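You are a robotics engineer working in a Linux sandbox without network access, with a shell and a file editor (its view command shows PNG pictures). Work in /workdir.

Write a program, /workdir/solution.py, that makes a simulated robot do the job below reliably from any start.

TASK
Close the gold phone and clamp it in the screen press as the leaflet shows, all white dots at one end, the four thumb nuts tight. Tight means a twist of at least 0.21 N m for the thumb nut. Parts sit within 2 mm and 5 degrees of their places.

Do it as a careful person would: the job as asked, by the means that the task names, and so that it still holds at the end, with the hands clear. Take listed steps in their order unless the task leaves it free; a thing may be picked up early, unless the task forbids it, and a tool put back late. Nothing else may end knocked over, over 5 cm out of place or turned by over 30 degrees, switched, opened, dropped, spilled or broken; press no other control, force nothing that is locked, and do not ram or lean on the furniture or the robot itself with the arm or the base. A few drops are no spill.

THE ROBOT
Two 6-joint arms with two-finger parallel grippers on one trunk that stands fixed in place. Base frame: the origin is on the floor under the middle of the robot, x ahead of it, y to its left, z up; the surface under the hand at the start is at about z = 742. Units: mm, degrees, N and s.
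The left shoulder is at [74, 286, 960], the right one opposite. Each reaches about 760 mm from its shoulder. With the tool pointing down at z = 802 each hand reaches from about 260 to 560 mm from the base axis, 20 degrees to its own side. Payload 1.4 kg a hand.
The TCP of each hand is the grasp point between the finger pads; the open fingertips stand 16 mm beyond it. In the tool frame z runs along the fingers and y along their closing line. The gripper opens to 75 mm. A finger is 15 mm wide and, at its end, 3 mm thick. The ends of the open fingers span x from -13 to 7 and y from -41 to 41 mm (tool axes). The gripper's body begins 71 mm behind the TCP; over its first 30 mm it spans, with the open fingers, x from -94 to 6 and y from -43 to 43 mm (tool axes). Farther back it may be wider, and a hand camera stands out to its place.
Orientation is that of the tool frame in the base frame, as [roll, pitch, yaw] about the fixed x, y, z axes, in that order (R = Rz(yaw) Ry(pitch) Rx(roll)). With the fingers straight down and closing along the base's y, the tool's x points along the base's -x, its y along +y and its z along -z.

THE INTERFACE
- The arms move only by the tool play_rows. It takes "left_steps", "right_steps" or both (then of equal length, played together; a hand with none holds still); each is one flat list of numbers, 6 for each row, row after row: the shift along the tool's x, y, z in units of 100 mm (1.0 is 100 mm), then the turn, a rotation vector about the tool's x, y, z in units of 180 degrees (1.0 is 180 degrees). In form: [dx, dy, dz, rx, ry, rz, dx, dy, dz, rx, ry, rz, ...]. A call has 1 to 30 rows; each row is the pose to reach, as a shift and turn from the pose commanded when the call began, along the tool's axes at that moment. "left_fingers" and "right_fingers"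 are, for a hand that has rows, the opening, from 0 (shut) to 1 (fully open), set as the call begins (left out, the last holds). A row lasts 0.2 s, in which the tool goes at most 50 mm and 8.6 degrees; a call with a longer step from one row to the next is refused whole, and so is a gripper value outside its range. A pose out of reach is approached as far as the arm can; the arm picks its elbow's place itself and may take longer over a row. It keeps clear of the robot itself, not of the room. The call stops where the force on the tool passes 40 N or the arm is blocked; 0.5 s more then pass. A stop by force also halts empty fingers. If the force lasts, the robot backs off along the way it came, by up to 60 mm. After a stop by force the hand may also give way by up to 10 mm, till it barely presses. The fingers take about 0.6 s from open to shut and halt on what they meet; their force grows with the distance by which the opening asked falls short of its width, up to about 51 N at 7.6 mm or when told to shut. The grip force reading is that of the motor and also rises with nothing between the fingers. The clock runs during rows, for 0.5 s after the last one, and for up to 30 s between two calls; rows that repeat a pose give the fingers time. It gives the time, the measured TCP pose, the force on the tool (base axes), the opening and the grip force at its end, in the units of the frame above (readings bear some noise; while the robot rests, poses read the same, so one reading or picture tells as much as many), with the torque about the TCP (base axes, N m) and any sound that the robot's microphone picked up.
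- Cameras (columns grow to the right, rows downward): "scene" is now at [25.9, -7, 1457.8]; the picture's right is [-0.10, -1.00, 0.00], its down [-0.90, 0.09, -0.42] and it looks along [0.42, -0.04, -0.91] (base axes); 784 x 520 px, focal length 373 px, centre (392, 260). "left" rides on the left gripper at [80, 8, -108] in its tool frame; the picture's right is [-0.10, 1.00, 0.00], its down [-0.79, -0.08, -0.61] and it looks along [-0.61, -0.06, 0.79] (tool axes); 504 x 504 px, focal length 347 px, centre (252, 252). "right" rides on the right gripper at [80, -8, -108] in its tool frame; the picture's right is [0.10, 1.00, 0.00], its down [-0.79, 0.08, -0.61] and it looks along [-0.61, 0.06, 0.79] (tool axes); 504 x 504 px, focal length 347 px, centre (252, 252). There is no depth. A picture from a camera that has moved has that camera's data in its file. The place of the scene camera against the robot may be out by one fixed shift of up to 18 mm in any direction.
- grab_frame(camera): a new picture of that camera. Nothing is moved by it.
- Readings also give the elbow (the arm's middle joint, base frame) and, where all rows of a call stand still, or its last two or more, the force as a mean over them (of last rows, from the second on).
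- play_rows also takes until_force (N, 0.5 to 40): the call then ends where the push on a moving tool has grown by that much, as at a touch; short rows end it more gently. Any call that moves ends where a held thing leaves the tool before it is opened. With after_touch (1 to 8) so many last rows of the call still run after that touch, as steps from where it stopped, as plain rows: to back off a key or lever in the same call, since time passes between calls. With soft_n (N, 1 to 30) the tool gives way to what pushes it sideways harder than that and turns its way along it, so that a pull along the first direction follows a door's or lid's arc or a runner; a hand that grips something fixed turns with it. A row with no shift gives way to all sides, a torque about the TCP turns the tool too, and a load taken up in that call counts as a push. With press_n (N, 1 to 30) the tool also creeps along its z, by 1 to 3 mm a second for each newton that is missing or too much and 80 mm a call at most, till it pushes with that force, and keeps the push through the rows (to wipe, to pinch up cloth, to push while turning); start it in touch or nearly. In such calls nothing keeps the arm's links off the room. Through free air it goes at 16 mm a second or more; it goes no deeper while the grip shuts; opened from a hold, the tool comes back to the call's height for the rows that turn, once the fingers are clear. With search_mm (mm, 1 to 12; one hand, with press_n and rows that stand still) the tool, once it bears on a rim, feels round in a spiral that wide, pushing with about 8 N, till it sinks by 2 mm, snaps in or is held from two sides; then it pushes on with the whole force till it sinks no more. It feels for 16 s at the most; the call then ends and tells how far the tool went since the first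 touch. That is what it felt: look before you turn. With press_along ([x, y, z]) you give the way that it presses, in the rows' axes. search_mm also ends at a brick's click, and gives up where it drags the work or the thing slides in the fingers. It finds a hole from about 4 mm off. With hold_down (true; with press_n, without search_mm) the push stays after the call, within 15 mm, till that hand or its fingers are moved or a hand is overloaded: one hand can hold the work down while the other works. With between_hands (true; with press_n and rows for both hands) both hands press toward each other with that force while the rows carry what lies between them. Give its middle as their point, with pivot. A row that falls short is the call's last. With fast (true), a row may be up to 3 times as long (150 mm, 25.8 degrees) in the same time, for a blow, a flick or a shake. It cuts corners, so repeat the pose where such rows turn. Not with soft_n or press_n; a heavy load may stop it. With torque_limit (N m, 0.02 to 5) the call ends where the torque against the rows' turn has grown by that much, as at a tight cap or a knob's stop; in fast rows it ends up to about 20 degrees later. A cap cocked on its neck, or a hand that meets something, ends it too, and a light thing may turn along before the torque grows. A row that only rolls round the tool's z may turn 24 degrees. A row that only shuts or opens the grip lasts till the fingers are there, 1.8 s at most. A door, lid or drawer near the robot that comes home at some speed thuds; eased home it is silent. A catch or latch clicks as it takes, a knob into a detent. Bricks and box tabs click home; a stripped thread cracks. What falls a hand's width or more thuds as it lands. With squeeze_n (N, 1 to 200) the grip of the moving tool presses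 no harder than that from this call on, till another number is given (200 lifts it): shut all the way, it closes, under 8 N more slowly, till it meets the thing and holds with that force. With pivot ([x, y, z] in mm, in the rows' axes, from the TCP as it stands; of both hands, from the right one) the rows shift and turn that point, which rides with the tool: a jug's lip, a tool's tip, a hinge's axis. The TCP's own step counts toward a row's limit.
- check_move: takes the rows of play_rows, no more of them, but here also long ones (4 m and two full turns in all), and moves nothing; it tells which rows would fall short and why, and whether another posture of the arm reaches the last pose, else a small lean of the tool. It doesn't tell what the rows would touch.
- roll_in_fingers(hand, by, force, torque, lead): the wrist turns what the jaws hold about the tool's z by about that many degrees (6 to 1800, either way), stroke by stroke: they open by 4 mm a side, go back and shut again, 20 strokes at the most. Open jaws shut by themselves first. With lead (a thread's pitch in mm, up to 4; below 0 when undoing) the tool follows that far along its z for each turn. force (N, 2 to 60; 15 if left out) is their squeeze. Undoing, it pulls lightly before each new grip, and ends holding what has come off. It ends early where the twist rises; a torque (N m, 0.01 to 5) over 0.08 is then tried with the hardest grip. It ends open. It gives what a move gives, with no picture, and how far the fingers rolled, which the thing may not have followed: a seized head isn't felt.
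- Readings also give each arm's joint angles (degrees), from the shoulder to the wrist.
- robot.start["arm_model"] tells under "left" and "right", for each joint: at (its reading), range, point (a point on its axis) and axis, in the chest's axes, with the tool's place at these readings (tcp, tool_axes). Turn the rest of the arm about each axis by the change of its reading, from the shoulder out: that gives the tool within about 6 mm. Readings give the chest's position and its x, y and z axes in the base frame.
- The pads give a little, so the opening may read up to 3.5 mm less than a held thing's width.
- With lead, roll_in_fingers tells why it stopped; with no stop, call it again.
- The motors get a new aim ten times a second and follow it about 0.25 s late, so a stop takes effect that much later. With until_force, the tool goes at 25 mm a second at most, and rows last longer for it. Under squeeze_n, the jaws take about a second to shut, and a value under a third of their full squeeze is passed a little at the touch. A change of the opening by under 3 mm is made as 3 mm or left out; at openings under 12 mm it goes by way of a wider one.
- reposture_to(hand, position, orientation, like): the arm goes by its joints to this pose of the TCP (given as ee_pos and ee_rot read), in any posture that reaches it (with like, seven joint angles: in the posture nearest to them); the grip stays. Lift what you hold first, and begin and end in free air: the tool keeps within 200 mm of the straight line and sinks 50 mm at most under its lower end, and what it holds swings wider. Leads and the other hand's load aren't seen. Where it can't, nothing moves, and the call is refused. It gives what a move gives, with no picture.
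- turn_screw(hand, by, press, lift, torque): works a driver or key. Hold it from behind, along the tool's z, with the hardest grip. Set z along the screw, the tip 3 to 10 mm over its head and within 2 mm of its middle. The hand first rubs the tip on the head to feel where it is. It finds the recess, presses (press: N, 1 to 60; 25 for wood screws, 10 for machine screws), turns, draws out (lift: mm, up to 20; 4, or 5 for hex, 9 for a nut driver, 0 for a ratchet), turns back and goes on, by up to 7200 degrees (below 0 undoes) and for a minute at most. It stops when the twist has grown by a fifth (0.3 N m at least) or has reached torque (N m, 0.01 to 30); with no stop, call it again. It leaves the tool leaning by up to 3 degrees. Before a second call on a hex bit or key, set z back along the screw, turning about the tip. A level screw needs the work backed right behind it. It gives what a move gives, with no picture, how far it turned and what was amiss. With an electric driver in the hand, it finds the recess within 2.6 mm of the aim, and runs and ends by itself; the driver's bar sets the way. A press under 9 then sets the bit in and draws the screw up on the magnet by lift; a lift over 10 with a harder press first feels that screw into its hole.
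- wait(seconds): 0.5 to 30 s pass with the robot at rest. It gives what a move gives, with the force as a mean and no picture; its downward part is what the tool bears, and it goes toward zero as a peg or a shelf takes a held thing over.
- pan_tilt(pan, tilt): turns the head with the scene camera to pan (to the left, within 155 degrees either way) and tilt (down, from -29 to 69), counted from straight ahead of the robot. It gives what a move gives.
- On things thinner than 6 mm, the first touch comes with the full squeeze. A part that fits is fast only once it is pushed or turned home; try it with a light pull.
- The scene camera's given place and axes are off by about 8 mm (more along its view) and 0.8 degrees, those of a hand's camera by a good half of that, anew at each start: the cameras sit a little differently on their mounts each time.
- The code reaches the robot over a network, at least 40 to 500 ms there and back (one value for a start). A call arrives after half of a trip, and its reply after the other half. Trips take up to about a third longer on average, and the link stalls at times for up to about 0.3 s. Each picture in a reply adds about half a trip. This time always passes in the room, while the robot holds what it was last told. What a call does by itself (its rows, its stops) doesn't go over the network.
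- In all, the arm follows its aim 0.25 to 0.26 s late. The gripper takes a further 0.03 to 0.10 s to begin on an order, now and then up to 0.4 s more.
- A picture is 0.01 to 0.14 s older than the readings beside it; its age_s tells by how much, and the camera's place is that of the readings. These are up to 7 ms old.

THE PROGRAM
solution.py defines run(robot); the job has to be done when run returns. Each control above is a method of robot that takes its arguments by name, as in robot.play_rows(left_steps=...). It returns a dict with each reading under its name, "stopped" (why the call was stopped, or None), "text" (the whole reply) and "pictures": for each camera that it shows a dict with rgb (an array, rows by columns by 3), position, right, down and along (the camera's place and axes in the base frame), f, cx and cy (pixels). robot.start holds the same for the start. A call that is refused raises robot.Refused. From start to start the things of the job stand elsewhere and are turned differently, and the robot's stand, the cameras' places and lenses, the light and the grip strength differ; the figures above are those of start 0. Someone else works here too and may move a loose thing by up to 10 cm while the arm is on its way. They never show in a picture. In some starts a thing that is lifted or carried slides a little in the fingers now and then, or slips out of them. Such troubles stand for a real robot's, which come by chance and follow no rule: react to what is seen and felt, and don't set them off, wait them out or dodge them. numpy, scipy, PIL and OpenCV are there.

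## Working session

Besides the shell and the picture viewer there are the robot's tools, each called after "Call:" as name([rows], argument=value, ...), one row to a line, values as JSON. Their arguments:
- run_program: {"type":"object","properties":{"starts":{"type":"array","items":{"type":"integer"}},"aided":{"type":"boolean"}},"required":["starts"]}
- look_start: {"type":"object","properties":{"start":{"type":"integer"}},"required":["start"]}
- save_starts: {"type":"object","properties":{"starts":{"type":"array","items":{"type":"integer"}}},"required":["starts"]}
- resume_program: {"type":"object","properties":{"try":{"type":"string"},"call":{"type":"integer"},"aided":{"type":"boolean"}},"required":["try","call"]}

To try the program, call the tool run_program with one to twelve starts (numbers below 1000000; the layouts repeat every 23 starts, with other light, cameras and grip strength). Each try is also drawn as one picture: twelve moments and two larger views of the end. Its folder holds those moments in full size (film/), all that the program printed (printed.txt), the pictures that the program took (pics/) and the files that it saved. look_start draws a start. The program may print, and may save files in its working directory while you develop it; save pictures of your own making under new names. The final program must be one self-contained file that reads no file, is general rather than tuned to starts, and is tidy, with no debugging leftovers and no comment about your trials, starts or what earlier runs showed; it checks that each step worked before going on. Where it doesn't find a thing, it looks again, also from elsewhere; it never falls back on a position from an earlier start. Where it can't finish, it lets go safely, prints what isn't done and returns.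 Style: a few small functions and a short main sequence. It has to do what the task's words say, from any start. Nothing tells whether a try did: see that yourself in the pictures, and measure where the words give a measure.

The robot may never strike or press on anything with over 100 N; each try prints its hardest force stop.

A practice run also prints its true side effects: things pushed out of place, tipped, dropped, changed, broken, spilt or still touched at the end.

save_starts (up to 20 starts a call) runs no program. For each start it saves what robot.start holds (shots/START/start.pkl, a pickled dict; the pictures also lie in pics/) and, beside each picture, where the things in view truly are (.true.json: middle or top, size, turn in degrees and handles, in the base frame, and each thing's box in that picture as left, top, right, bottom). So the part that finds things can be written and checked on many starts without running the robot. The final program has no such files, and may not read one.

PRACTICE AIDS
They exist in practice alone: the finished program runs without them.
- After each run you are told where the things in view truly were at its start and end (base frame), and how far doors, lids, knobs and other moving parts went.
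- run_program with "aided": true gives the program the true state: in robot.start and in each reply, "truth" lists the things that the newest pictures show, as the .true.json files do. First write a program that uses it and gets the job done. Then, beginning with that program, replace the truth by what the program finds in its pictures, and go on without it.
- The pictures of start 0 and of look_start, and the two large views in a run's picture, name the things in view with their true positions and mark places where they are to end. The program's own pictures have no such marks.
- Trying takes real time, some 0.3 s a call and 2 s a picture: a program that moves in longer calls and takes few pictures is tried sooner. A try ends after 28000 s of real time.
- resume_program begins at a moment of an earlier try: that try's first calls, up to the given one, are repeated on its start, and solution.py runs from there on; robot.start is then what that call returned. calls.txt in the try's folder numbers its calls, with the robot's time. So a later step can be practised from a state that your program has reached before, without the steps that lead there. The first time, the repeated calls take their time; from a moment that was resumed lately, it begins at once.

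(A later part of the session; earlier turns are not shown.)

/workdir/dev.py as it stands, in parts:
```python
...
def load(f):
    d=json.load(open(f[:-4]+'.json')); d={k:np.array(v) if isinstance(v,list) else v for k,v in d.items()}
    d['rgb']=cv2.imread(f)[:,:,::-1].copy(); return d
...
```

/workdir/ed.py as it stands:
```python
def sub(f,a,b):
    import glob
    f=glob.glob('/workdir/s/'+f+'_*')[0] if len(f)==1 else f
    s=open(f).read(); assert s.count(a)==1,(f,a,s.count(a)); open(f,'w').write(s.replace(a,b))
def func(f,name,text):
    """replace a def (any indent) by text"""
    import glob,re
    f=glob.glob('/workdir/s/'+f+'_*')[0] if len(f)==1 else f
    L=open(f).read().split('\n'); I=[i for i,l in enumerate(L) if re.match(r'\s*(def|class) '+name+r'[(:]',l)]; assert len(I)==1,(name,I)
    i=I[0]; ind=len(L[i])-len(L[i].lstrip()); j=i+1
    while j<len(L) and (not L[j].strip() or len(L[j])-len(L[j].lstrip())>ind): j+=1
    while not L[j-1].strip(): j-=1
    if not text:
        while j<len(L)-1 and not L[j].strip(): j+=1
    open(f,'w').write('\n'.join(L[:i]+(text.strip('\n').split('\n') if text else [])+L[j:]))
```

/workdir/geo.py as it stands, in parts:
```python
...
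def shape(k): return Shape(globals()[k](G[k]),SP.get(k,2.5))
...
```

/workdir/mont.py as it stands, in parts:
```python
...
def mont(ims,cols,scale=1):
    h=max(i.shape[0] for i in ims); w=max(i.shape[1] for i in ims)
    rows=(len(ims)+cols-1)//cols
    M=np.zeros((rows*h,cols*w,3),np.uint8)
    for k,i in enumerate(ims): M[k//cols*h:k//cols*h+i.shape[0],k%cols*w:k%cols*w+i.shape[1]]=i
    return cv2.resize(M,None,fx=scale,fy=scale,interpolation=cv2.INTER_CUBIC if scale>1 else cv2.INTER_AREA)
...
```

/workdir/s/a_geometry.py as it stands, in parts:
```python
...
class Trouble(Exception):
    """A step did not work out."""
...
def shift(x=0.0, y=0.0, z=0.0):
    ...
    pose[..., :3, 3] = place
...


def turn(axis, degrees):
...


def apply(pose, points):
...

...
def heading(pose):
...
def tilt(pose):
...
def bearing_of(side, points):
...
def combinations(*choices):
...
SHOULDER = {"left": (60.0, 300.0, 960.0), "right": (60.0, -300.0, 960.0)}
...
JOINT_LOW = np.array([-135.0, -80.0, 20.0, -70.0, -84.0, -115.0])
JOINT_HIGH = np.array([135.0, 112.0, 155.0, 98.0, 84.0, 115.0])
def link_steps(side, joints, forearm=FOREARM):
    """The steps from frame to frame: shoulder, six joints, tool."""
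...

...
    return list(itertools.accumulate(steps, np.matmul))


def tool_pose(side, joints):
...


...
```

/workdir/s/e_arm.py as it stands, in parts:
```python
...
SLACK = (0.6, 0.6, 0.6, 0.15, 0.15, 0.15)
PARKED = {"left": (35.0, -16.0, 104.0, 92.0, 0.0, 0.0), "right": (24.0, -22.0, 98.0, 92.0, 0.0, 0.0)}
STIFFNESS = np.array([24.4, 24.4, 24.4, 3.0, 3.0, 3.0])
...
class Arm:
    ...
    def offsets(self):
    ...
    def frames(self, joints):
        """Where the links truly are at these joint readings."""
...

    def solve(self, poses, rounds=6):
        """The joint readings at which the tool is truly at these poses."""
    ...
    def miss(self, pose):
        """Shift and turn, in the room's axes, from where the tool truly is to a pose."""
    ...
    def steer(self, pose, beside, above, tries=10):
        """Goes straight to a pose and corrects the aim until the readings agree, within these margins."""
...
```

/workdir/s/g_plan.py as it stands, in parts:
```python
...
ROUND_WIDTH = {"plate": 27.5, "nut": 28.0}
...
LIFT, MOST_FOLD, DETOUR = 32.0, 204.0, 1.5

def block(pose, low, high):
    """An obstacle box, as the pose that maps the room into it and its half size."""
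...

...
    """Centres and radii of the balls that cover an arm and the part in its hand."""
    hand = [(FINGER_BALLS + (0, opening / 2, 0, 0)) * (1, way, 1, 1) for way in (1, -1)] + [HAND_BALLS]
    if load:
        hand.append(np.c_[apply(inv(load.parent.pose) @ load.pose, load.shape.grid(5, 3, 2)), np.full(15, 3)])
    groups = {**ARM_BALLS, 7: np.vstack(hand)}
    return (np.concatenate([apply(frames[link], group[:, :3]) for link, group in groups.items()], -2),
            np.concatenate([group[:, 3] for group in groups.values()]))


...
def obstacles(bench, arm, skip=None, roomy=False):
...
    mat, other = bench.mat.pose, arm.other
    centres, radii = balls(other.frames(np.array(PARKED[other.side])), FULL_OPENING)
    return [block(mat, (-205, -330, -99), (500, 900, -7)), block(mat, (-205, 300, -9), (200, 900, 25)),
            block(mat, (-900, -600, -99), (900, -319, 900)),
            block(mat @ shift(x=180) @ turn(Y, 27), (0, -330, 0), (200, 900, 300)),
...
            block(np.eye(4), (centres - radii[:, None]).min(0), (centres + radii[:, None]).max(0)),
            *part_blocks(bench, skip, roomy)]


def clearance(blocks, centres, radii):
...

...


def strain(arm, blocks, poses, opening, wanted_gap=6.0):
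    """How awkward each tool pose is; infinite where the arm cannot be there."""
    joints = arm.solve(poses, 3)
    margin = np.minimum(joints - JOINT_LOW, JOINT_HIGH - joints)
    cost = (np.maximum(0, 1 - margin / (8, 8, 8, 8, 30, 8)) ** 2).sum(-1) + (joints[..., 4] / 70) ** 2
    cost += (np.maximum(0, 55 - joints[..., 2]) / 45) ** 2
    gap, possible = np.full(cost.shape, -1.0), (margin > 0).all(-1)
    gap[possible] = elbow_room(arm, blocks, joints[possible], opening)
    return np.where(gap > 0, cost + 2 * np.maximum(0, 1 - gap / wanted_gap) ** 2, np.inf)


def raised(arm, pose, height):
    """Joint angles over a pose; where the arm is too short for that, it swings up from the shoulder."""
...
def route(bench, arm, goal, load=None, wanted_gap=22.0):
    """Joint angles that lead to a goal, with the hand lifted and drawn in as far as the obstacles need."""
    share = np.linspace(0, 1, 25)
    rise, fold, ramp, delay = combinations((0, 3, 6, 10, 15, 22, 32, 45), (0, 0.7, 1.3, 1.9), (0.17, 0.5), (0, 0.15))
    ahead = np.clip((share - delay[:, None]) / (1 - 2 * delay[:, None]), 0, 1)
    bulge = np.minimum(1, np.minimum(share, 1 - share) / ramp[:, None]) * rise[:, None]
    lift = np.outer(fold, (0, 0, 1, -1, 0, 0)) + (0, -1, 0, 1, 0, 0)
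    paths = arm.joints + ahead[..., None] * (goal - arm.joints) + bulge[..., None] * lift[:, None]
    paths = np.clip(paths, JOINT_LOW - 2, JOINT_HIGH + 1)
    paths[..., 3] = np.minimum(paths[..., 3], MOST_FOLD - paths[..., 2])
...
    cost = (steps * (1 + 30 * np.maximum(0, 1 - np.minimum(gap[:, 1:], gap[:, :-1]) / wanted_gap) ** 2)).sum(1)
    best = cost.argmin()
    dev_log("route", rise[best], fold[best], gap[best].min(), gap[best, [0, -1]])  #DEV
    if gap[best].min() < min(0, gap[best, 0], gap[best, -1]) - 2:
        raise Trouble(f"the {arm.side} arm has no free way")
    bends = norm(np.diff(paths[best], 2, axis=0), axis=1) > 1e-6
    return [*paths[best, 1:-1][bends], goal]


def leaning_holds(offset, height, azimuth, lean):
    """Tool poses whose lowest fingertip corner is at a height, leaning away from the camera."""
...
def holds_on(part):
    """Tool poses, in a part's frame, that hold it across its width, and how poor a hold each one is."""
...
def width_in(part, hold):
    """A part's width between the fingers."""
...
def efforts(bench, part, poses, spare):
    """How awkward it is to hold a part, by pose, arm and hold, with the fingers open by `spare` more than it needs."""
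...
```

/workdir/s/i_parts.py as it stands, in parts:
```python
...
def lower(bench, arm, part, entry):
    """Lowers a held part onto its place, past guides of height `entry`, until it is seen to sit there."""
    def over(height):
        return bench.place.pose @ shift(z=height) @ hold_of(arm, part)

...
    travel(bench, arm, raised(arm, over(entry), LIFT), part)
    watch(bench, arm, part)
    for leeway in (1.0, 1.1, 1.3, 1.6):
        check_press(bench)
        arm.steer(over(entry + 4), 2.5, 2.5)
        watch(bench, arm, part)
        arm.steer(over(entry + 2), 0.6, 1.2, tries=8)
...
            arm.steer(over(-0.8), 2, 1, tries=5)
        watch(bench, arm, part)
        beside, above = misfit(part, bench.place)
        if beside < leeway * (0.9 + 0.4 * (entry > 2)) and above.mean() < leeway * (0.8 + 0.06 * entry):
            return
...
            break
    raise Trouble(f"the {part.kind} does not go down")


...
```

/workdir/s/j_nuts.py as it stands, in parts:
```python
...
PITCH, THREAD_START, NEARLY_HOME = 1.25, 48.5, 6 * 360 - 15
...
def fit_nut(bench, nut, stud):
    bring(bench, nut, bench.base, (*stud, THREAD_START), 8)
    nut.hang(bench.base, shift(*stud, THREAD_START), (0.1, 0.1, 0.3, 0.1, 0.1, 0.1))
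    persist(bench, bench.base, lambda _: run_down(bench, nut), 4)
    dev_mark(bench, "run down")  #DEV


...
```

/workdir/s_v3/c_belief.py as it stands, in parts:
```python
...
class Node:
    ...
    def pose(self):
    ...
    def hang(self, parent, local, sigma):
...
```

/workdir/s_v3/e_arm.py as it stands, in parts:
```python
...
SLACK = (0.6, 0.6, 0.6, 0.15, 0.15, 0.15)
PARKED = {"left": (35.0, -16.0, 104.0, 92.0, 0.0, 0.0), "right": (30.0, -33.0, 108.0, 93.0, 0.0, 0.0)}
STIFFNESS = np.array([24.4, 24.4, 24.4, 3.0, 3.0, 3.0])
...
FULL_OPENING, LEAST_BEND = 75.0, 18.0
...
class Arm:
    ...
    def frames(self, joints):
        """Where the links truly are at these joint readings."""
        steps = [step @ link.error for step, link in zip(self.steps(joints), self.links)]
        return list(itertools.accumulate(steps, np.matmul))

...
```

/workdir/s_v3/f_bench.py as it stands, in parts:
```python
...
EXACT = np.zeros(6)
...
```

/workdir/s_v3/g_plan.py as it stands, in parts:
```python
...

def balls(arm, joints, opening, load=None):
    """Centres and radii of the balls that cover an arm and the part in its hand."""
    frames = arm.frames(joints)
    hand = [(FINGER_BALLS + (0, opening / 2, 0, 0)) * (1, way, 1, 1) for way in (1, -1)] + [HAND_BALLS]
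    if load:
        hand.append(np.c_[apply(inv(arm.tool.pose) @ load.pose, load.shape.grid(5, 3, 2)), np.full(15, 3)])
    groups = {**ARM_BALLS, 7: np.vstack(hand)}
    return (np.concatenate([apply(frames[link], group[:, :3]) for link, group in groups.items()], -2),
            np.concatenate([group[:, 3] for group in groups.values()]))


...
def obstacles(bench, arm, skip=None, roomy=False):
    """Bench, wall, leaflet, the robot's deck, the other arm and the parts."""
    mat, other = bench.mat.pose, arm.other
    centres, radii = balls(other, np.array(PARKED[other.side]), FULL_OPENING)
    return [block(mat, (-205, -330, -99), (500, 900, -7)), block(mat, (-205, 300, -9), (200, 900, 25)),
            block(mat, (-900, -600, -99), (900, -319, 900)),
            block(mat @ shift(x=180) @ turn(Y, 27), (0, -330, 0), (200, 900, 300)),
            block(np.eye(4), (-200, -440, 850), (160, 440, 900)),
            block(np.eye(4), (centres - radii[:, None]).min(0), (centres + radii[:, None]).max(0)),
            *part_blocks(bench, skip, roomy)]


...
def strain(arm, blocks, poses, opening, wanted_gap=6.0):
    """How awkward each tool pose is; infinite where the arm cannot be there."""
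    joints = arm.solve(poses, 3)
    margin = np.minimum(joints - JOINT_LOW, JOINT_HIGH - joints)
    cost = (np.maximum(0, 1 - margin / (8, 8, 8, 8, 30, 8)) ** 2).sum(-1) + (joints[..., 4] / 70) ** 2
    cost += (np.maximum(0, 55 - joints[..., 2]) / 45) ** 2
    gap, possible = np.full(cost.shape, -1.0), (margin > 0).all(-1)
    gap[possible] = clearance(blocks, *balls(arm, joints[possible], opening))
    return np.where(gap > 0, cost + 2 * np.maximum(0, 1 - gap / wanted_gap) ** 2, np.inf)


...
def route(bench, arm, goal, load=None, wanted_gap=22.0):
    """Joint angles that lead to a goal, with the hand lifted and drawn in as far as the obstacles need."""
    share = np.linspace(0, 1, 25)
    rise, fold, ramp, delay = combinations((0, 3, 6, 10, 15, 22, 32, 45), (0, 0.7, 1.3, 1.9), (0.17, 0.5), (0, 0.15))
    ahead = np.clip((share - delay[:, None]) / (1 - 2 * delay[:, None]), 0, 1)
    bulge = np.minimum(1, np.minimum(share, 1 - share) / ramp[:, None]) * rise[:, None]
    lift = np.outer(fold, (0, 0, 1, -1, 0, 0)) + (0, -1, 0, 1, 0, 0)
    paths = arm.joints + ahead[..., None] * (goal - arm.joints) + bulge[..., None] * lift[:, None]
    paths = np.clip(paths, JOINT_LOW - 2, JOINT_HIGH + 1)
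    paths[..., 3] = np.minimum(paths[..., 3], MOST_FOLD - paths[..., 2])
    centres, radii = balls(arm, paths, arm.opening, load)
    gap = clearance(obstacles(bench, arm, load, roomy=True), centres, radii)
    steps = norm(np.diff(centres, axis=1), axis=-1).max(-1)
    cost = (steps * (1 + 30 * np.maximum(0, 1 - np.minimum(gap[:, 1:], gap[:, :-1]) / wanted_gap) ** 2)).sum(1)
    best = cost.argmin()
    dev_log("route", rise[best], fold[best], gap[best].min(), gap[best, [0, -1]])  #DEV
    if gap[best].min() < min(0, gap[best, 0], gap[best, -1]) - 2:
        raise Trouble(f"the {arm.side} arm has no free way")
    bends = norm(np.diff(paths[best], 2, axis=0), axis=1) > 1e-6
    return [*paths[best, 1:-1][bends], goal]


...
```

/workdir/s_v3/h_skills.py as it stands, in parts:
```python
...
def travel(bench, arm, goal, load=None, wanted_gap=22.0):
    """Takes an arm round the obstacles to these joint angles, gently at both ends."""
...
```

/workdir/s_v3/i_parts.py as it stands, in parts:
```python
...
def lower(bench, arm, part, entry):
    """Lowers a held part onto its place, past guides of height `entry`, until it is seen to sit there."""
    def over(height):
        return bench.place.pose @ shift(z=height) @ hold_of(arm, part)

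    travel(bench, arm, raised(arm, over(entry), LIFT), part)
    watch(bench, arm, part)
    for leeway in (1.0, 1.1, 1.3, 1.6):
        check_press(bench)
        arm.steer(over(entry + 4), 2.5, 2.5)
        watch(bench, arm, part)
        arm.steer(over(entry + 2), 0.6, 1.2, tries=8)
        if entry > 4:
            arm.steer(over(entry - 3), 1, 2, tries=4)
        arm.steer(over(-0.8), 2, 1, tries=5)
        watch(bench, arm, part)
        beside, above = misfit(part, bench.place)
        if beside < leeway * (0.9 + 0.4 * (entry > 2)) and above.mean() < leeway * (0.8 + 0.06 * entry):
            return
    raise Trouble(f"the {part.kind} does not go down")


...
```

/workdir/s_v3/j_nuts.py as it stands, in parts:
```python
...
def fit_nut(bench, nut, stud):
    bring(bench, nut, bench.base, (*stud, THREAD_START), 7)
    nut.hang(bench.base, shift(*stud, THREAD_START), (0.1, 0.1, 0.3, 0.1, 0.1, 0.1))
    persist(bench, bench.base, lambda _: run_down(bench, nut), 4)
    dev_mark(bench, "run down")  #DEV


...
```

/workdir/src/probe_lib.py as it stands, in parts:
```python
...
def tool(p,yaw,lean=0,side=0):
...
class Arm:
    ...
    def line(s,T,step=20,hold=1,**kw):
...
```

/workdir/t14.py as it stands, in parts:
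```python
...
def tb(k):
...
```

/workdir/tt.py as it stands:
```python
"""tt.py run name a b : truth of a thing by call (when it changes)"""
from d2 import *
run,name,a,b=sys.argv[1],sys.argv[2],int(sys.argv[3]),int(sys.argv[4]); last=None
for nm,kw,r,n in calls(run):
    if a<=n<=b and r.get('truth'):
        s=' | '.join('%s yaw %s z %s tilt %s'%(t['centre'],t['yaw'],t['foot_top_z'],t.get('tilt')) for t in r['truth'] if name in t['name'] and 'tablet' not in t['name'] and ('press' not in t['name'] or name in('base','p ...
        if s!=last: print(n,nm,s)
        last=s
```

View /workdir/pics/m.png

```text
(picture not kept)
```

```bash
cd /workdir && cp -r s s_v3 && cat > e1.py <<'E'
from ed import *
sub('e','"right": (30.0, -33.0, 108.0, 93.0, 0.0, 0.0)','"right": (24.0, -22.0, 98.0, 92.0, 0.0, 0.0)')
sub('a','''def tool_pose(side, joints):
    return list(itertools.accumulate(link_steps(side, joints), np.matmul))[-1]''','''def chained(steps):
    return list(itertools.accumulate(steps, np.matmul))


def tool_pose(side, joints):
    return chained(link_steps(side, joints))[-1]''')
sub('e','''        steps = [step @ link.error for step, link in zip(self.steps(joints), self.links)]
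        return list(itertools.accumulate(steps, np.matmul))''','''        return chained(step @ link.error for step, link in zip(self.steps(joints), self.links))''')
sub('g','''def balls(arm, joints, opening, load=None):
    """Centres and radii of the balls that cover an arm and the part in its hand."""
    frames = arm.frames(joints)
''','''def balls(frames, opening, load=None):
    """Centres and radii of the balls that cover an arm and the part in its hand."""
''')
sub('g','apply(inv(arm.tool.pose) @ load.pose, load','apply(inv(load.parent.pose) @ load.pose, load')
sub('g','balls(other, np.array(PARKED[other.side]), FULL_OPENING)','balls(other.frames(np.array(PARKED[other.side])), FULL_OPENING)')
sub('g','''"""Bench, wall, leaflet, the robot's deck, the other arm and the parts."""''','''"""Bench, wall, leaflet, the robot's deck and shoulder, the other arm and the parts."""''')
sub('g','''            block(np.eye(4), (-200, -440, 850), (160, 440, 900)),
''','''            block(np.eye(4), *DECK_SPACE), block(shift(*SHOULDER[arm.side]), (-50, -50, -60), (50, 50, 100)),
''')
sub('g','''LIFT, MOST_FOLD''','''DECK_SPACE = ((-200, -440, 800), (160, 440, 900))
LIFT, MOST_FOLD''')
sub('g','''def strain(arm''','''def elbow_room(arm, blocks, joints, opening, load=None):
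    """An arm's clearance. The robot itself keeps off its deck by the bare readings, so these count too."""
    as_read = clearance([block(np.eye(4), *DECK_SPACE)], *balls(chained(link_steps(arm.side, joints)), opening))
    return np.minimum(clearance(blocks, *balls(arm.frames(joints), opening, load)), as_read - 5)


def strain(arm''')
sub('g','clearance(blocks, *balls(arm, joints[possible], opening))','elbow_room(arm, blocks, joints[possible], opening)')
sub('g','''    centres, radii = balls(arm, paths, arm.opening, load)
    gap = clearance(obstacles(bench, arm, load, roomy=True), centres, radii)
    steps = norm(np.diff(centres, axis=1), axis=-1).max(-1)''','''    gap = elbow_room(arm, obstacles(bench, arm, load, roomy=True), paths, arm.opening, load)
    steps = norm(np.diff(balls(arm.frames(paths), arm.opening, load)[0], axis=1), axis=-1).max(-1)''')
sub('i','''        if entry > 4:
            arm.steer(over(entry - 3), 1, 2, tries=4)
        arm.steer(over(-0.8), 2, 1, tries=5)
''','''        arm.steer(over(entered), 0.7, 1.5, tries=5)
        if arm.miss(over(entered))[Z] > -2.5:
            arm.steer(over(-0.8), 2, 1, tries=5)
''')
sub('i','''    travel(bench, arm, raised(arm, over(entry), LIFT), part)
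''','''    entered = max(entry - 4, entry / 3)
    travel(bench, arm, raised(arm, over(entry), LIFT), part)
''')
sub('i','''            return
    raise Trouble(f"the {part.kind} does not go down")''','''            return
        if part.match < 0.3:
            break
    raise Trouble(f"the {part.kind} does not go down")''')
sub('j','(*stud, THREAD_START), 7)','(*stud, THREAD_START), 8)')
E
python3 e1.py; cat t11.py; grep -n "balls(" s/*.py | cut -c1-90; time python3 t14.py 2>&1 | tail -40
```

```text
"""planning on true layouts"""
from d2 import *
class R:
    def __init__(s,k): s.start=pickle.load(open(f'/workdir/shots/{k}/start.pkl','rb'))
def true_bench(k):
    b=Bench(R(k)); seen={}
    for c in ('scene','left','right'):
        J=json.load(open(f'/workdir/shots/{k}/pics/000_{c}.true.json')); J=J['things'] if isinstance(J,dict) else J
        for kind,pose in truth_of(J): seen[(kind,round(pose[0,3]),round(pose[1,3]))]=pose
    for (kind,_,_),pose in seen.items():
        P=[p for p in b.parts if p.kind==kind and p.pose[2,3]<0]
        if P: P[0].hang(b.room,pose,EXACT)
    for a in b.arms:
        a.joints=np.array(PARKED[a.side])
    return b
if __name__=='__main__':
    g=static('022_start1'); v,T=g(9); M=[t for t in T if t.name=='mat'][0].pose; S=[t for t in T if t.name=='screen'][0].pose
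    print(to_twist(inv(M)@S),heading(M))
    for k in map(int,sys.argv[1:]) if sys.argv[1:] else range(23):
        b=true_bench(k); s=b.parts[4]
        if s.pose[2,3]<0: print(k,'no screen'); continue
        sp=shift(*s.pose[:2,3],SURFACE)@turn(Z,45.)
        b.mat.hang(b.room,sp@shift(*-(inv(M)@S)[:2,3]),EXACT); b.rails.hang(b.room,sp,EXACT)
        E={p:efforts(b,p,p.pose[None],10).min() for p in b.parts[1:] if p.pose[2,3]>0}
        print(k,len(E),' '.join('%s %.1f'%(p.kind,e) for p,e in E.items() if e>1))
        for p,e in E.items():
            if e>2.2:
                t=time.time(); plan_push(b,p)
s/g_plan.py:24:def balls(frames, opening, load=None):
s/g_plan.py:53:    centres, radii = balls(other.frames(np.array(PARKED[other.side])), FULL
s/g_plan.py:73:    as_read = clearance([block(np.eye(4), *DECK_SPACE)], *balls(chained(lin
s/g_plan.py:74:    return np.minimum(clearance(blocks, *balls(arm.frames(joints), opening,
s/g_plan.py:119:    steps = norm(np.diff(balls(arm.frames(paths), arm.opening, load)[0], a
vantage 1.13 220.00 0.00 170.00
0 []
1 ['screen inf w/o phone inf']
2 ['screen inf w/o phone inf']
3 ['screen inf w/o phone inf', 'phone 2.5 w/o screen 2.5']
4 []
5 ['board inf w/o screen inf']
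vantage 0.66 300.00 -12.00 100.00
6 ['screen 3.1 w/o board 3.1', 'board inf w/o screen inf']
vantage 0.65 300.00 -12.00 100.00
7 ['nut 2.0 w/o board 2.0']
vantage 0.97 260.00 0.00 170.00
8 []
9 ['screen 2.0 w/o phone 2.0']
vantage 0.33 320.00 -12.00 100.00
10 []
vantage 0.41 300.00 -12.00 100.00
11 []
12 []
vantage 1.10 220.00 0.00 170.00
13 []
vantage 0.65 300.00 -12.00 100.00
14 ['screen inf w/o phone inf']
15 ['screen 2.2 w/o phone 2.2']
16 ['screen 2.5 w/o phone 2.5']
17 ['screen 2.7 w/o phone 2.7']
vantage 0.64 300.00 -12.00 100.00
18 []
vantage 0.64 300.00 -12.00 100.00
19 []
20 ['screen 2.0 w/o phone 2.0', 'battery inf w/o nut inf']
21 []
22 []
real	0m5.558s
user	0m5.537s
sys	0m0.116s
```

```bash
cd /workdir; cat > t17.py <<'E'
"""efforts on all layouts under the arm errors learnt in runs"""
from t14 import *
ERR=[]
for run in sorted(glob.glob('runs/02[78]_start*')):
    m=sorted(glob.glob(f'{run}/mark_*.pkl'),key=lambda f:int(f.split('_')[-1][:-4]))
    s=pickle.load(open(m[-1],'rb')); ERR.append([n[2] for n in s['nodes'][:23]])
def with_err(b,e):
    for n,x in zip(b.belief.nodes,e): n.error=x
if __name__=='__main__':
  for k in range(23):
    b=tb(k); out=[]
    for p in b.parts[1:]:
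        if p.pose[2,3]<0: continue
        if p.pose[0,3]>260 and efforts(b,p,p.pose[None],10).min()<1: continue
        v=[]
        for e in ERR[::2]: with_err(b,e); v.append(efforts(b,p,p.pose[None],10).min())
        with_err(b,[np.eye(4)]*23)
        if max(v)>1.5: out.append('%s(%d,%d) %s'%(p.kind,*p.pose[:2,3],' '.join('%.1f'%x for x in sorted(v)[::2])))
    print(k,out)
E
time python3 t17.py 2>&1 | tail -30
```

```text
0 ['pad(201,60) 0.4 0.5 0.6 0.6 inf']
1 ['screen(718,117) inf inf inf inf inf', 'phone(654,180) 0.9 1.5 1.6 inf inf']
2 ['screen(682,152) inf inf inf inf inf']
3 ['screen(712,46) 1.7 2.9 inf inf inf', 'phone(643,99) 1.2 1.5 2.5 3.6 inf']
4 ['screen(702,-102) 1.0 1.3 1.4 1.5 inf']
5 ['screen(682,11) 1.2 1.4 1.5 1.6 inf', 'phone(621,77) 0.8 1.0 1.1 1.1 inf', 'board(697,-43) inf inf inf inf inf']
6 ['screen(674,86) 1.6 2.6 3.1 inf inf', 'board(691,13) inf inf inf inf inf']
7 ['screen(678,-51) 0.9 1.1 1.3 1.4 1.9', 'nut(636,-181) 2.0 2.0 2.0 2.0 2.4']
8 ['screen(609,93) 0.9 1.0 1.1 1.3 1.7', 'nut(212,239) 0.0 0.1 0.4 0.6 inf']
9 ['screen(718,-25) 1.5 1.8 2.0 inf inf', 'phone(654,39) 1.0 1.2 1.4 1.5 inf']
10 ['screen(674,15) 1.1 1.5 1.6 1.7 inf', 'phone(619,74) 0.8 1.0 1.1 1.2 3.0']
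11 ['screen(674,12) 1.1 1.3 1.4 1.5 inf', 'phone(619,70) 0.9 1.1 1.2 1.3 inf']
12 ['screen(676,-59) 1.0 1.2 1.4 1.4 2.9', 'nut(629,-190) 1.4 1.5 1.5 1.6 1.8']
13 ['pad(203,186) 0.4 0.5 0.6 0.6 1.6', 'screen(647,46) 1.0 1.2 1.3 1.4 2.1', 'phone(596,106) 0.4 0.8 1.1 1.1 1.7']
14 ['screen(681,86) 1.6 1.9 2.9 inf inf', 'phone(623,148) 0.6 1.4 1.7 1.8 inf', 'board(600,-56) 0.8 1.1 1.2 inf inf']
15 ['screen(674,15) 1.2 1.5 2.0 3.0 inf']
16 ['screen(682,11) 1.2 1.5 2.2 2.7 inf', 'phone(619,74) 0.8 1.0 1.1 1.3 1.7']
17 ['screen(682,81) 1.5 1.8 2.3 inf inf']
18 ['screen(674,84) 1.4 1.7 1.9 inf inf']
19 ['screen(643,54) 1.0 1.2 1.3 1.4 2.1']
20 ['screen(718,-25) 1.5 1.8 2.0 inf inf', 'phone(659,31) 1.0 1.2 1.3 1.4 2.2', 'battery(634,-135) inf inf inf inf inf']
21 ['screen(682,-131) 0.8 1.1 1.1 1.3 1.9']
22 ['screen(706,-104) 1.2 1.5 1.5 1.7 inf']
real	0m12.650s
user	0m12.668s
sys	0m0.092s
```

```bash
cd /workdir && cat > t18.py <<'E'
from t17 import *
def why(b,p,spare=10):
    holds,poor=holds_on(p); w=max(width_in(p,h) for h in holds)
    for arm in b.arms:
        J=arm.solve(p.pose@holds,3); m=np.minimum(J-JOINT_LOW,JOINT_HIGH-J); ok=(m>0).all(1)
        if not ok.any(): i=m.min(1).argmax(); print('   ',arm.side,arm.offsets.round(1),'no joints',J[i].round(),); continue
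        B=obstacles(b,arm,p); g=elbow_room(arm,B,J[ok],w+spare); i=g.argmax(); q=J[ok][i]; c,r=balls(arm.frames(q),w+spare)
        D=np.array([[clearance([bl],c[k:k+1],r[k:k+1]) for k in range(len(r))] for bl in B]); a=np.unravel_index(D.argmin(),D.shape)
        print('   ',arm.side,arm.offsets.round(1),ok.sum(),'gap %.1f'%g.max(),'true %.1f'%D.min(),'block,ball',int(a[0]),int(a[1]),q.round(),'lean %.0f'%(180-tilt(holds[ok][i])))
if __name__=='__main__':
  for k,kind,x in ((5,'phone',621),(11,'phone',619),(0,'pad',201),(8,'nut',212),(4,'screen',702),(14,'board',600),(5,'board',697)):
    b=tb(k); p=[p for p in b.parts if p.kind==kind and abs(p.pose[0,3]-x)<2][0]
    for i,e in enumerate(ERR):
        with_err(b,e)
        if not np.isfinite(efforts(b,p,p.pose[None],10).min()): print(k,kind,i,sum(with_err(b,f) or not np.isfinite(efforts(b,p,p.pose[None],10).min()) for f in ERR)); with_err(b,e); why(b,p); break
E
python3 t18.py 2>&1 | tail -30
```

```text
5 phone 10 1
    left [0.6 0.4 0.1 0.5 3.2 2.1] 3 gap -4.2 true -4.2 block,ball 24 34 [-36.  77.  24.  61. -48. -68.] lean 48
    right [ 0.3  1.2  0.1 -8.8  1.4  0.2] 2 gap -2.7 true -2.7 block,ball 24 34 [31. 81. 21. 38. -7. -5.] lean 48
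11 phone 10 1
    left [0.6 0.4 0.1 0.5 3.2 2.1] no joints [-18.  80.  18.  91.  19. -66.]
    right [ 0.3  1.2  0.1 -8.8  1.4  0.2] 1 gap -5.4 true -5.4 block,ball 25 34 [ 27.  74.  37.  32. -17. -15.] lean 48
0 pad 2 1
    left [-0.2  0.8  0.5  1.7  0.8 -3.9] 64 gap -0.0 true 5.4 block,ball 27 12 [-58.  56.  68.  77.   6.  -8.] lean 24
    right [-0.9  0.7 -0.4  1.9 -0.6  1.7] 103 gap -2.3 true 4.5 block,ball 20 34 [ 50.  36. 105.  33. -48. -86.] lean 48
8 nut 2 2
    left [-0.2  0.8  0.5  1.7  0.8 -3.9] 94 gap -15.7 true 11.6 block,ball 0 19 [-43.  29. 123.  49.  -7.  19.] lean 24
    right [-0.9  0.7 -0.4  1.9 -0.6  1.7] 41 gap -10.9 true 10.9 block,ball 4 34 [ 67.  66.  45.  58. -22. 110.] lean 24
4 screen 10 1
    left [0.6 0.4 0.1 0.5 3.2 2.1] no joints [-29.  80.  18.  90.  20. -70.]
    right [ 0.3  1.2  0.1 -8.8  1.4  0.2] no joints [ 17.  79.  18.  99.   2. -25.]
14 board 6 4
    left [ 0.   0.5 -0.1 -1.7  1.6 -0.9] 1 gap -2.8 true -2.8 block,ball 21 34 [-28.  73.  37.  27.  16.  17.] lean 48
    right [-0.5 -0.   1.3  6.3 -0.6  2.4] 3 gap -5.4 true -5.4 block,ball 2 31 [ 24.  55.  72.  -2. -10. -12.] lean 48
5 board 0 18
    left [0.5 0.9 0.2 0.1 0.7 5.4] no joints [-38.  81.  18.  94. -20.  50.]
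    right [ 0.4  1.2  0.6  3.1 -0.1 -2.1] 1 gap -2.2 true -2.2 block,ball 18 7 [26. 74. 33. 26. 22. 25.] lean 48
```

```bash
cd /workdir && cat > t19.py <<'E'
from t18 import *
def top(b,extra=(),sc=1.6):
    im=np.full((int(460*sc),int(420*sc),3),255,np.uint8); Mi=inv(b.mat.pose)
    px=lambda P:[(int((60-y)*sc),int((230-x)*sc)) for x,y,_ in apply(Mi,P)]
    for t in (b.mat,b.rails,*b.parts):
        if t.pose[2,3]<0: continue
        for s in t.shape.solids[:2]:
            cv2.polylines(im,[cv2.convexHull(np.array(px(apply(t.pose,s.corners))))],True,(0,0,0))
    cv2.line(im,(int(379*sc),0),(int(379*sc),2000),(0,0,255))
    for side,c in (('left',(255,0,0)),('right',(0,160,0))):
        for r in (600,700,743): cv2.circle(im,px([SHOULDER[side]])[0],int(r*sc),c)
    for P,Q in extra: cv2.arrowedLine(im,*px([P,Q]),(0,0,255),2)
    return im
if __name__=='__main__':
    cv2.imwrite('pics/m.png',mont([top(tb(k),sc=1.1) for k in (5,6,20,14)],4))
E
python3 t19.py 2>&1 | tail
```

```text
(no output)
```

View /workdir/pics/m.png

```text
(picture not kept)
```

```bash
cd /workdir && cat > t20.py <<'E'
from t19 import *
def names(b,p):
    N=['bench','tray','wall','leaf','deck','shoulder','other','base']+['stud']*4+['rail']*2
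    for q in b.parts[1:]:
        if q is not p: N+=[q.kind]*(2 if q.kind=='plate' else 1)
    return N
if __name__=='__main__':
 for k in (5,6,14):
  b=tb(k); p=b.parts[-1]; arm=b.arms[1]; N=names(b,p); B=obstacles(b,arm,p); print(k,heading(p.pose),len(N),len(B))
  for az in range(0,360,10):
    for lean in (32,40,48):
        h=leaning_holds(0.,0.,np.array(az*1.),np.array(lean*1.)); q=arm.solve(p.pose@h)
        if not ((q>JOINT_LOW)&(q<JOINT_HIGH)).all(): continue
        w=2*np.min(p.shape.half/np.abs(h[:2,1]+1e-9)); c,r=balls(arm.frames(q),w+10)
        D=np.array([[clearance([bl],c[k:k+1],r[k:k+1]) for k in range(len(r))] for bl in B])
        print(' ',az,lean,q.round(),'w %.0f'%w,' '.join('%s/%d:%.0f'%(N[i],D[i].argmin(),D[i].min()) for i in range(1,len(B)) if D[i].min()<3))
E
python3 t20.py 2>&1 | tail -70
```

```text
5 -95.0 25 25
  110 48 [23. 81. 22. 30.  6.  6.] w 32 wall/28:-3 screen/7:-4
  120 48 [21. 80. 23. 29. -3. -2.] w 34 wall/28:-6 screen/7:-6
6 -119.0 25 25
14 128.0 25 25
  200 40 [32. 76. 24. 60. 35. 57.] w 38 
  200 48 [34. 71. 36. 48. 43. 56.] w 38 nut/34:-1
  210 32 [29. 76. 22. 61. 24. 46.] w 41 wall/28:-13
  210 40 [31. 68. 40. 45. 31. 45.] w 41 wall/28:-0
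  210 48 [33. 64. 51. 31. 37. 43.] w 41 
  220 32 [28. 70. 33. 51. 20. 35.] w 46 wall/28:-17
  220 40 [30. 64. 50. 35. 25. 34.] w 46 wall/28:-5
  220 48 [31. 60. 61. 20. 31. 32.] w 46 
  230 32 [27. 67. 40. 44. 15. 25.] w 39 wall/28:-16
  230 40 [28. 61. 56. 27. 19. 24.] w 39 wall/28:-5
  230 48 [30. 58. 68. 11. 23. 22.] w 39 
  240 32 [26. 65. 44. 40.  9. 15.] w 34 wall/28:-14
  240 40 [27. 59. 60. 22. 12. 15.] w 34 wall/28:-5
  240 48 [28. 56. 72.  6. 15. 14.] w 34 
  250 32 [25. 64. 46. 38.  4.  6.] w 32 wall/31:-11
  250 40 [25. 58. 62. 20.  5.  6.] w 32 wall/28:-5
  250 48 [26. 55. 74.  3.  6.  5.] w 32 wall/28:2
  260 32 [24. 64. 46. 38. -2. -3.] w 30 wall/31:-11
  260 40 [24. 58. 62. 20. -3. -3.] w 30 wall/31:-6
  260 48 [24. 55. 74.  3. -3. -3.] w 30 wall/31:-1
  270 32 [ 23.  65.  45.  39.  -8. -13.] w 30 wall/5:-16
  270 40 [ 22.  59.  61.  22. -10. -12.] w 30 wall/5:-12
  270 48 [ 21.  56.  73.   5. -12. -11.] w 30 wall/5:-7
  280 32 [ 22.  67.  41.  43. -14. -23.] w 30 wall/5:-28
  280 40 [ 21.  60.  57.  26. -17. -22.] w 30 wall/5:-28
  280 48 [ 19.  57.  69.  10. -21. -20.] w 30 wall/5:-28
  290 32 [ 21.  69.  35.  49. -19. -33.] w 32 wall/5:-39
  290 40 [ 19.  63.  52.  32. -24. -32.] w 32 wall/5:-44
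  290 48 [ 18.  59.  63.  17. -29. -30.] w 32 wall/5:-49
  300 32 [ 20.  74.  25.  58. -23. -43.] w 34 wall/5:-50
  300 40 [ 18.  67.  43.  42. -29. -42.] w 34 wall/5:-60
  300 48 [ 16.  63.  54.  28. -36. -40.] w 34 wall/5:-69
  310 40 [ 17.  73.  29.  55. -34. -54.] w 39 wall/5:-75
  310 48 [ 15.  69.  41.  43. -41. -53.] w 39 wall/5:-88
```

```bash
cd /workdir && cat > t21.py <<'E'
from t20 import *
def pointing2(bearing):
    azimuth, lean, roll = combinations(np.arange(-40,21,10), (35,42,48,54,60,66), np.arange(-105,106,15))
    hands = turn(Z, bearing + azimuth) @ turn(Y, 180 - lean) @ turn(Z, roll)
    tips = apply(hands, combinations((7, -5), (2, -2), (16,)).T)
    return shift(*-tips[np.arange(len(tips)), tips[..., 2].argmin(1)].T) @ hands, azimuth,lean,roll
for k in (5,6):
  b=tb(k); p=b.parts[-1]; arm=b.arms[1]; H,az,le,ro=pointing2(bearing_of('right',p.pose[:3,3]))
  for drop in (0,1):
    if drop: b.parts[4].hang(b.room,shift(z=-742),EXACT)
    B=obstacles(b,arm); print(k,'no screen' if drop else 'screen', 'board z',p.pose[2,3])
    for dx in (48,42,36,30,24,18,12):
        row=[]
        for dy in (30,20,10,0,-10):
            P=p.pose[:3,3]+b.mat.pose[:3,:3]@(dx,dy,0); P[2]=740
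            s=strain(arm,B,shift(*P)@H,0); i=(s+le/30).argmin()
            row.append('%3d:%4d,%2d,%4d'%(np.isfinite(s).sum(),az[i],le[i],ro[i]) if np.isfinite(s[i]) else '      -         ')
        print(dx,' | '.join(row))
E
python3 t21.py 2>&1 | tail -70; grep -h " push \|TROUBLE" runs/027_start5/log.txt runs/027_start6/log.txt | sed 's/  */ /g' | cut -c1-170 | head -24;python3 tt.py 027_start6 board 0 140 | head
```

```text
5 screen board z 740.0
48       -          |       -          |       -          |       -          |       -         
42       -          |       -          |       -          |   4: -30,60,  60 |   1: -30,54,  90
36       -          |       -          |   1: -30,48,  90 |   5: -30,54,  75 |   2: -30,54,  90
30       -          |       -          |   2: -30,54,  60 |   6: -30,60,  60 |   2:   0,60, -45
24       -          |       -          |   6:  10,54, -30 |   5:   0,54, -45 |   5:   0,60, -45
18       -          |       -          |   7:  10,54, -30 |       -          |       -         
12       -          |       -          |       -          |       -          |       -         
5 no screen board z 740.0
48  23: -20,54,  75 |  14: -20,54,  75 |   8: -20,54,  90 |   1: -30,60,  75 |       -         
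42  27: -20,54,  75 |  18: -20,54,  75 |  11:   0,60, -60 |   7: -30,60,  75 |   2: -30,60,  90
36  40: -20,54,  75 |  27: -20,48,  90 |  15:   0,60, -60 |   9: -30,60,  60 |   3: -30,54,  90
30  51: -20,48,  75 |  35: -20,48,  90 |  20:   0,60, -60 |  13: -10,60, -75 |   6: -40,60,  75
24  57: -20,48,  75 |  41: -20,54,  60 |  21:   0,54, -60 |   8: -10,60, -60 |   8:   0,60, -45
18  61: -20,48,  75 |  43:  10,54, -45 |  23:   0,54, -60 |       -          |       -         
12  68:  10,48, -45 |  46:  10,48, -45 |  13: -10,54, -90 |       -          |       -         
6 screen board z 740.0
48       -          |       -          |       -          |       -          |       -         
42       -          |       -          |       -          |       -          |       -         
36       -          |       -          |       -          |       -          |       -         
30       -          |       -          |       -          |       -          |       -         
24       -          |   2:   0,60, -45 |       -          |       -          |       -         
18       -          |   2:   0,60, -45 |       -          |   1: -10,66, -60 |       -         
12       -          |   1:   0,60, -45 |       -          |       -          |       -         
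6 no screen board z 740.0
48   2: -20,60,  90 |       -          |       -          |       -          |       -         
42   3: -20,60,  75 |       -          |       -          |       -          |       -         
36   2: -20,54,  90 |       -          |       -          |       -          |       -         
30   8: -20,54,  90 |   3: -30,60,  60 |       -          |       -          |       -         
24   2:   0,60, -45 |   5: -30,60,  60 |   1: -30,66,  75 |   1: -10,66, -60 |       -         
18   5:   0,60, -45 |   4: -30,60,  60 |   2: -10,66, -60 |   1: -10,66, -60 |       -         
12   8: -20,60,  75 |   2:   0,60, -45 |       -          |       -          |       -         
[126 193s] push board left 38.39 35.79 [ 20.28 -35. -3.19] [38.92 18.28 -0. ] -94.96 48.00 [-34. 74. 43. 13. 7. 98.] 0.00
[126 193s] push board right 39.69 38.35 [ 31.97 -22.38 -2.08] [24.56 35.29 -0. ] -103.87 55.00 [ 24. 67. 58. 2. 2. -47.] 0.00
[129 199s] TROUBLE the board is not where it was
[136 212s] push board left 38.33 35.71 [ 20.22 -35.09 -2.46] [38.74 18.66 -0. ] -94.40 48.00 [-34. 74. 43. 13. 7. 98.] 0.00
[136 212s] push board right 39.31 37.93 [ 31.92 -22.43 -2.32] [24.22 35.53 -0. ] -103.31 55.00 [ 24. 68. 58. 2. 2. -47.] 0.00
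[139 221s] TROUBLE the board is not where it was
[142 226s] push board left 45.90 43.84 [-10.22 -29.8 -2.02] [25.25 24.24 -0. ] -70.29 62.00 [-47. 84. 35. -3. -8. 88.] 0.00
[142 226s] push board right 43.70 42.21 [-10.22 29.8 -1.97] [-25.25 -24.24 -0. ] -22.04 55.00 [ 25. 66. 61. 2. 21. -33.] -0.59
[146 238s] TROUBLE the board is not where it was
[149 244s] push board left inf 37.93 [ 25.05 -18.37 -2.09] [20.18 28.6 -0. ] -104.23 15.00 [-26. 78. 18. 67. 4. -71.] -0.03
[149 244s] push board right 40.17 37.93 [ 31.97 -22.38 -2.05] [24.79 35.14 -0. ] -104.23 55.00 [ 24. 68. 57. 2. 3. -47.] 0.00
[167 272s] push board left 40.26 36.14 [ 20.22 -35.1 -2.32] [38.61 18.94 -0. ] -93.99 48.00 [-34. 75. 42. 13. 7. 98.] 0.00
[167 272s] push board right 39.58 38.05 [ 31.92 -22.44 -2.24] [23.96 35.7 -0. ] -102.90 55.00 [ 24. 68. 56. 2. 2. -47.] 0.00
[186 304s] push board left 41.28 38.23 [ 31.92 -22.44 -2.27] [24.39 35.41 -0. ] -103.58 55.00 [-33. 81. 28. 14. 8. 58.] -0.11
[186 304s] push board right 39.87 38.23 [ 31.92 -22.44 -2.27] [24.39 35.41 -0. ] -103.58 55.00 [ 24. 69. 54. 3. 2. -47.] 0.00
[203 334s] push board left 41.71 38.26 [ 31.92 -22.45 -2.08] [24.68 35.21 -0. ] -104.05 55.00 [-32. 81. 28. 14. 8. 58.] -0.10
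[203 334s] push board right 39.93 38.26 [ 31.92 -22.45 -2.08] [24.68 35.21 -0. ] -104.05 55.00 [ 25. 69. 54. 4. 2. -47.] 0.00
[222 365s] push board left 35.69 33.78 [-23.97 19.7 -2.64] [-31.64 -44.99 -0. ] -111.37 62.00 [-29. 83. 29. 4. -2. 51.] -0.13
[222 365s] push board right 37.41 36.52 [ 31.6 -22.99 -0.67] [24.74 35.17 -0. ] -104.15 55.00 [ 25. 69. 53. 5. 2. -47.] 0.00
[225 374s] TROUBLE the board is not where it was
[228 379s] push board left 46.26 44.16 [-10.22 -29.8 -2.06] [25.22 24.26 -0. ] -70.24 62.00 [-46. 85. 33. -2. -8. 88.] 0.00
[228 379s] push board right 44.14 42.59 [-10.22 29.8 -1.92] [-25.22 -24.26 -0. ] -21.99 55.00 [ 25. 67. 59. 4. 21. -33.] -0.59
[232 390s] TROUBLE the board is not where it was
[235 396s] push board left inf 38.34 [ 25.05 -18.39 -1.92] [21.04 27.97 -0. ] -105.97 15.00 [-25. 78. 18. 67. 4. -72.] -0.02
0 start [691.0, 13.0, 743.0] yaw -119.0 z [740.0, 747.0] tilt 4
106 play_rows [664.0, 6.0, 745.0] yaw -153.0 z [740.0, 749.0] tilt 7
107 play_rows [662.0, 7.0, 744.0] yaw -158.0 z [742.0, 746.0] tilt 0
124 play_rows [638.0, -4.0, 744.0] yaw -162.0 z [742.0, 746.0] tilt 0
```

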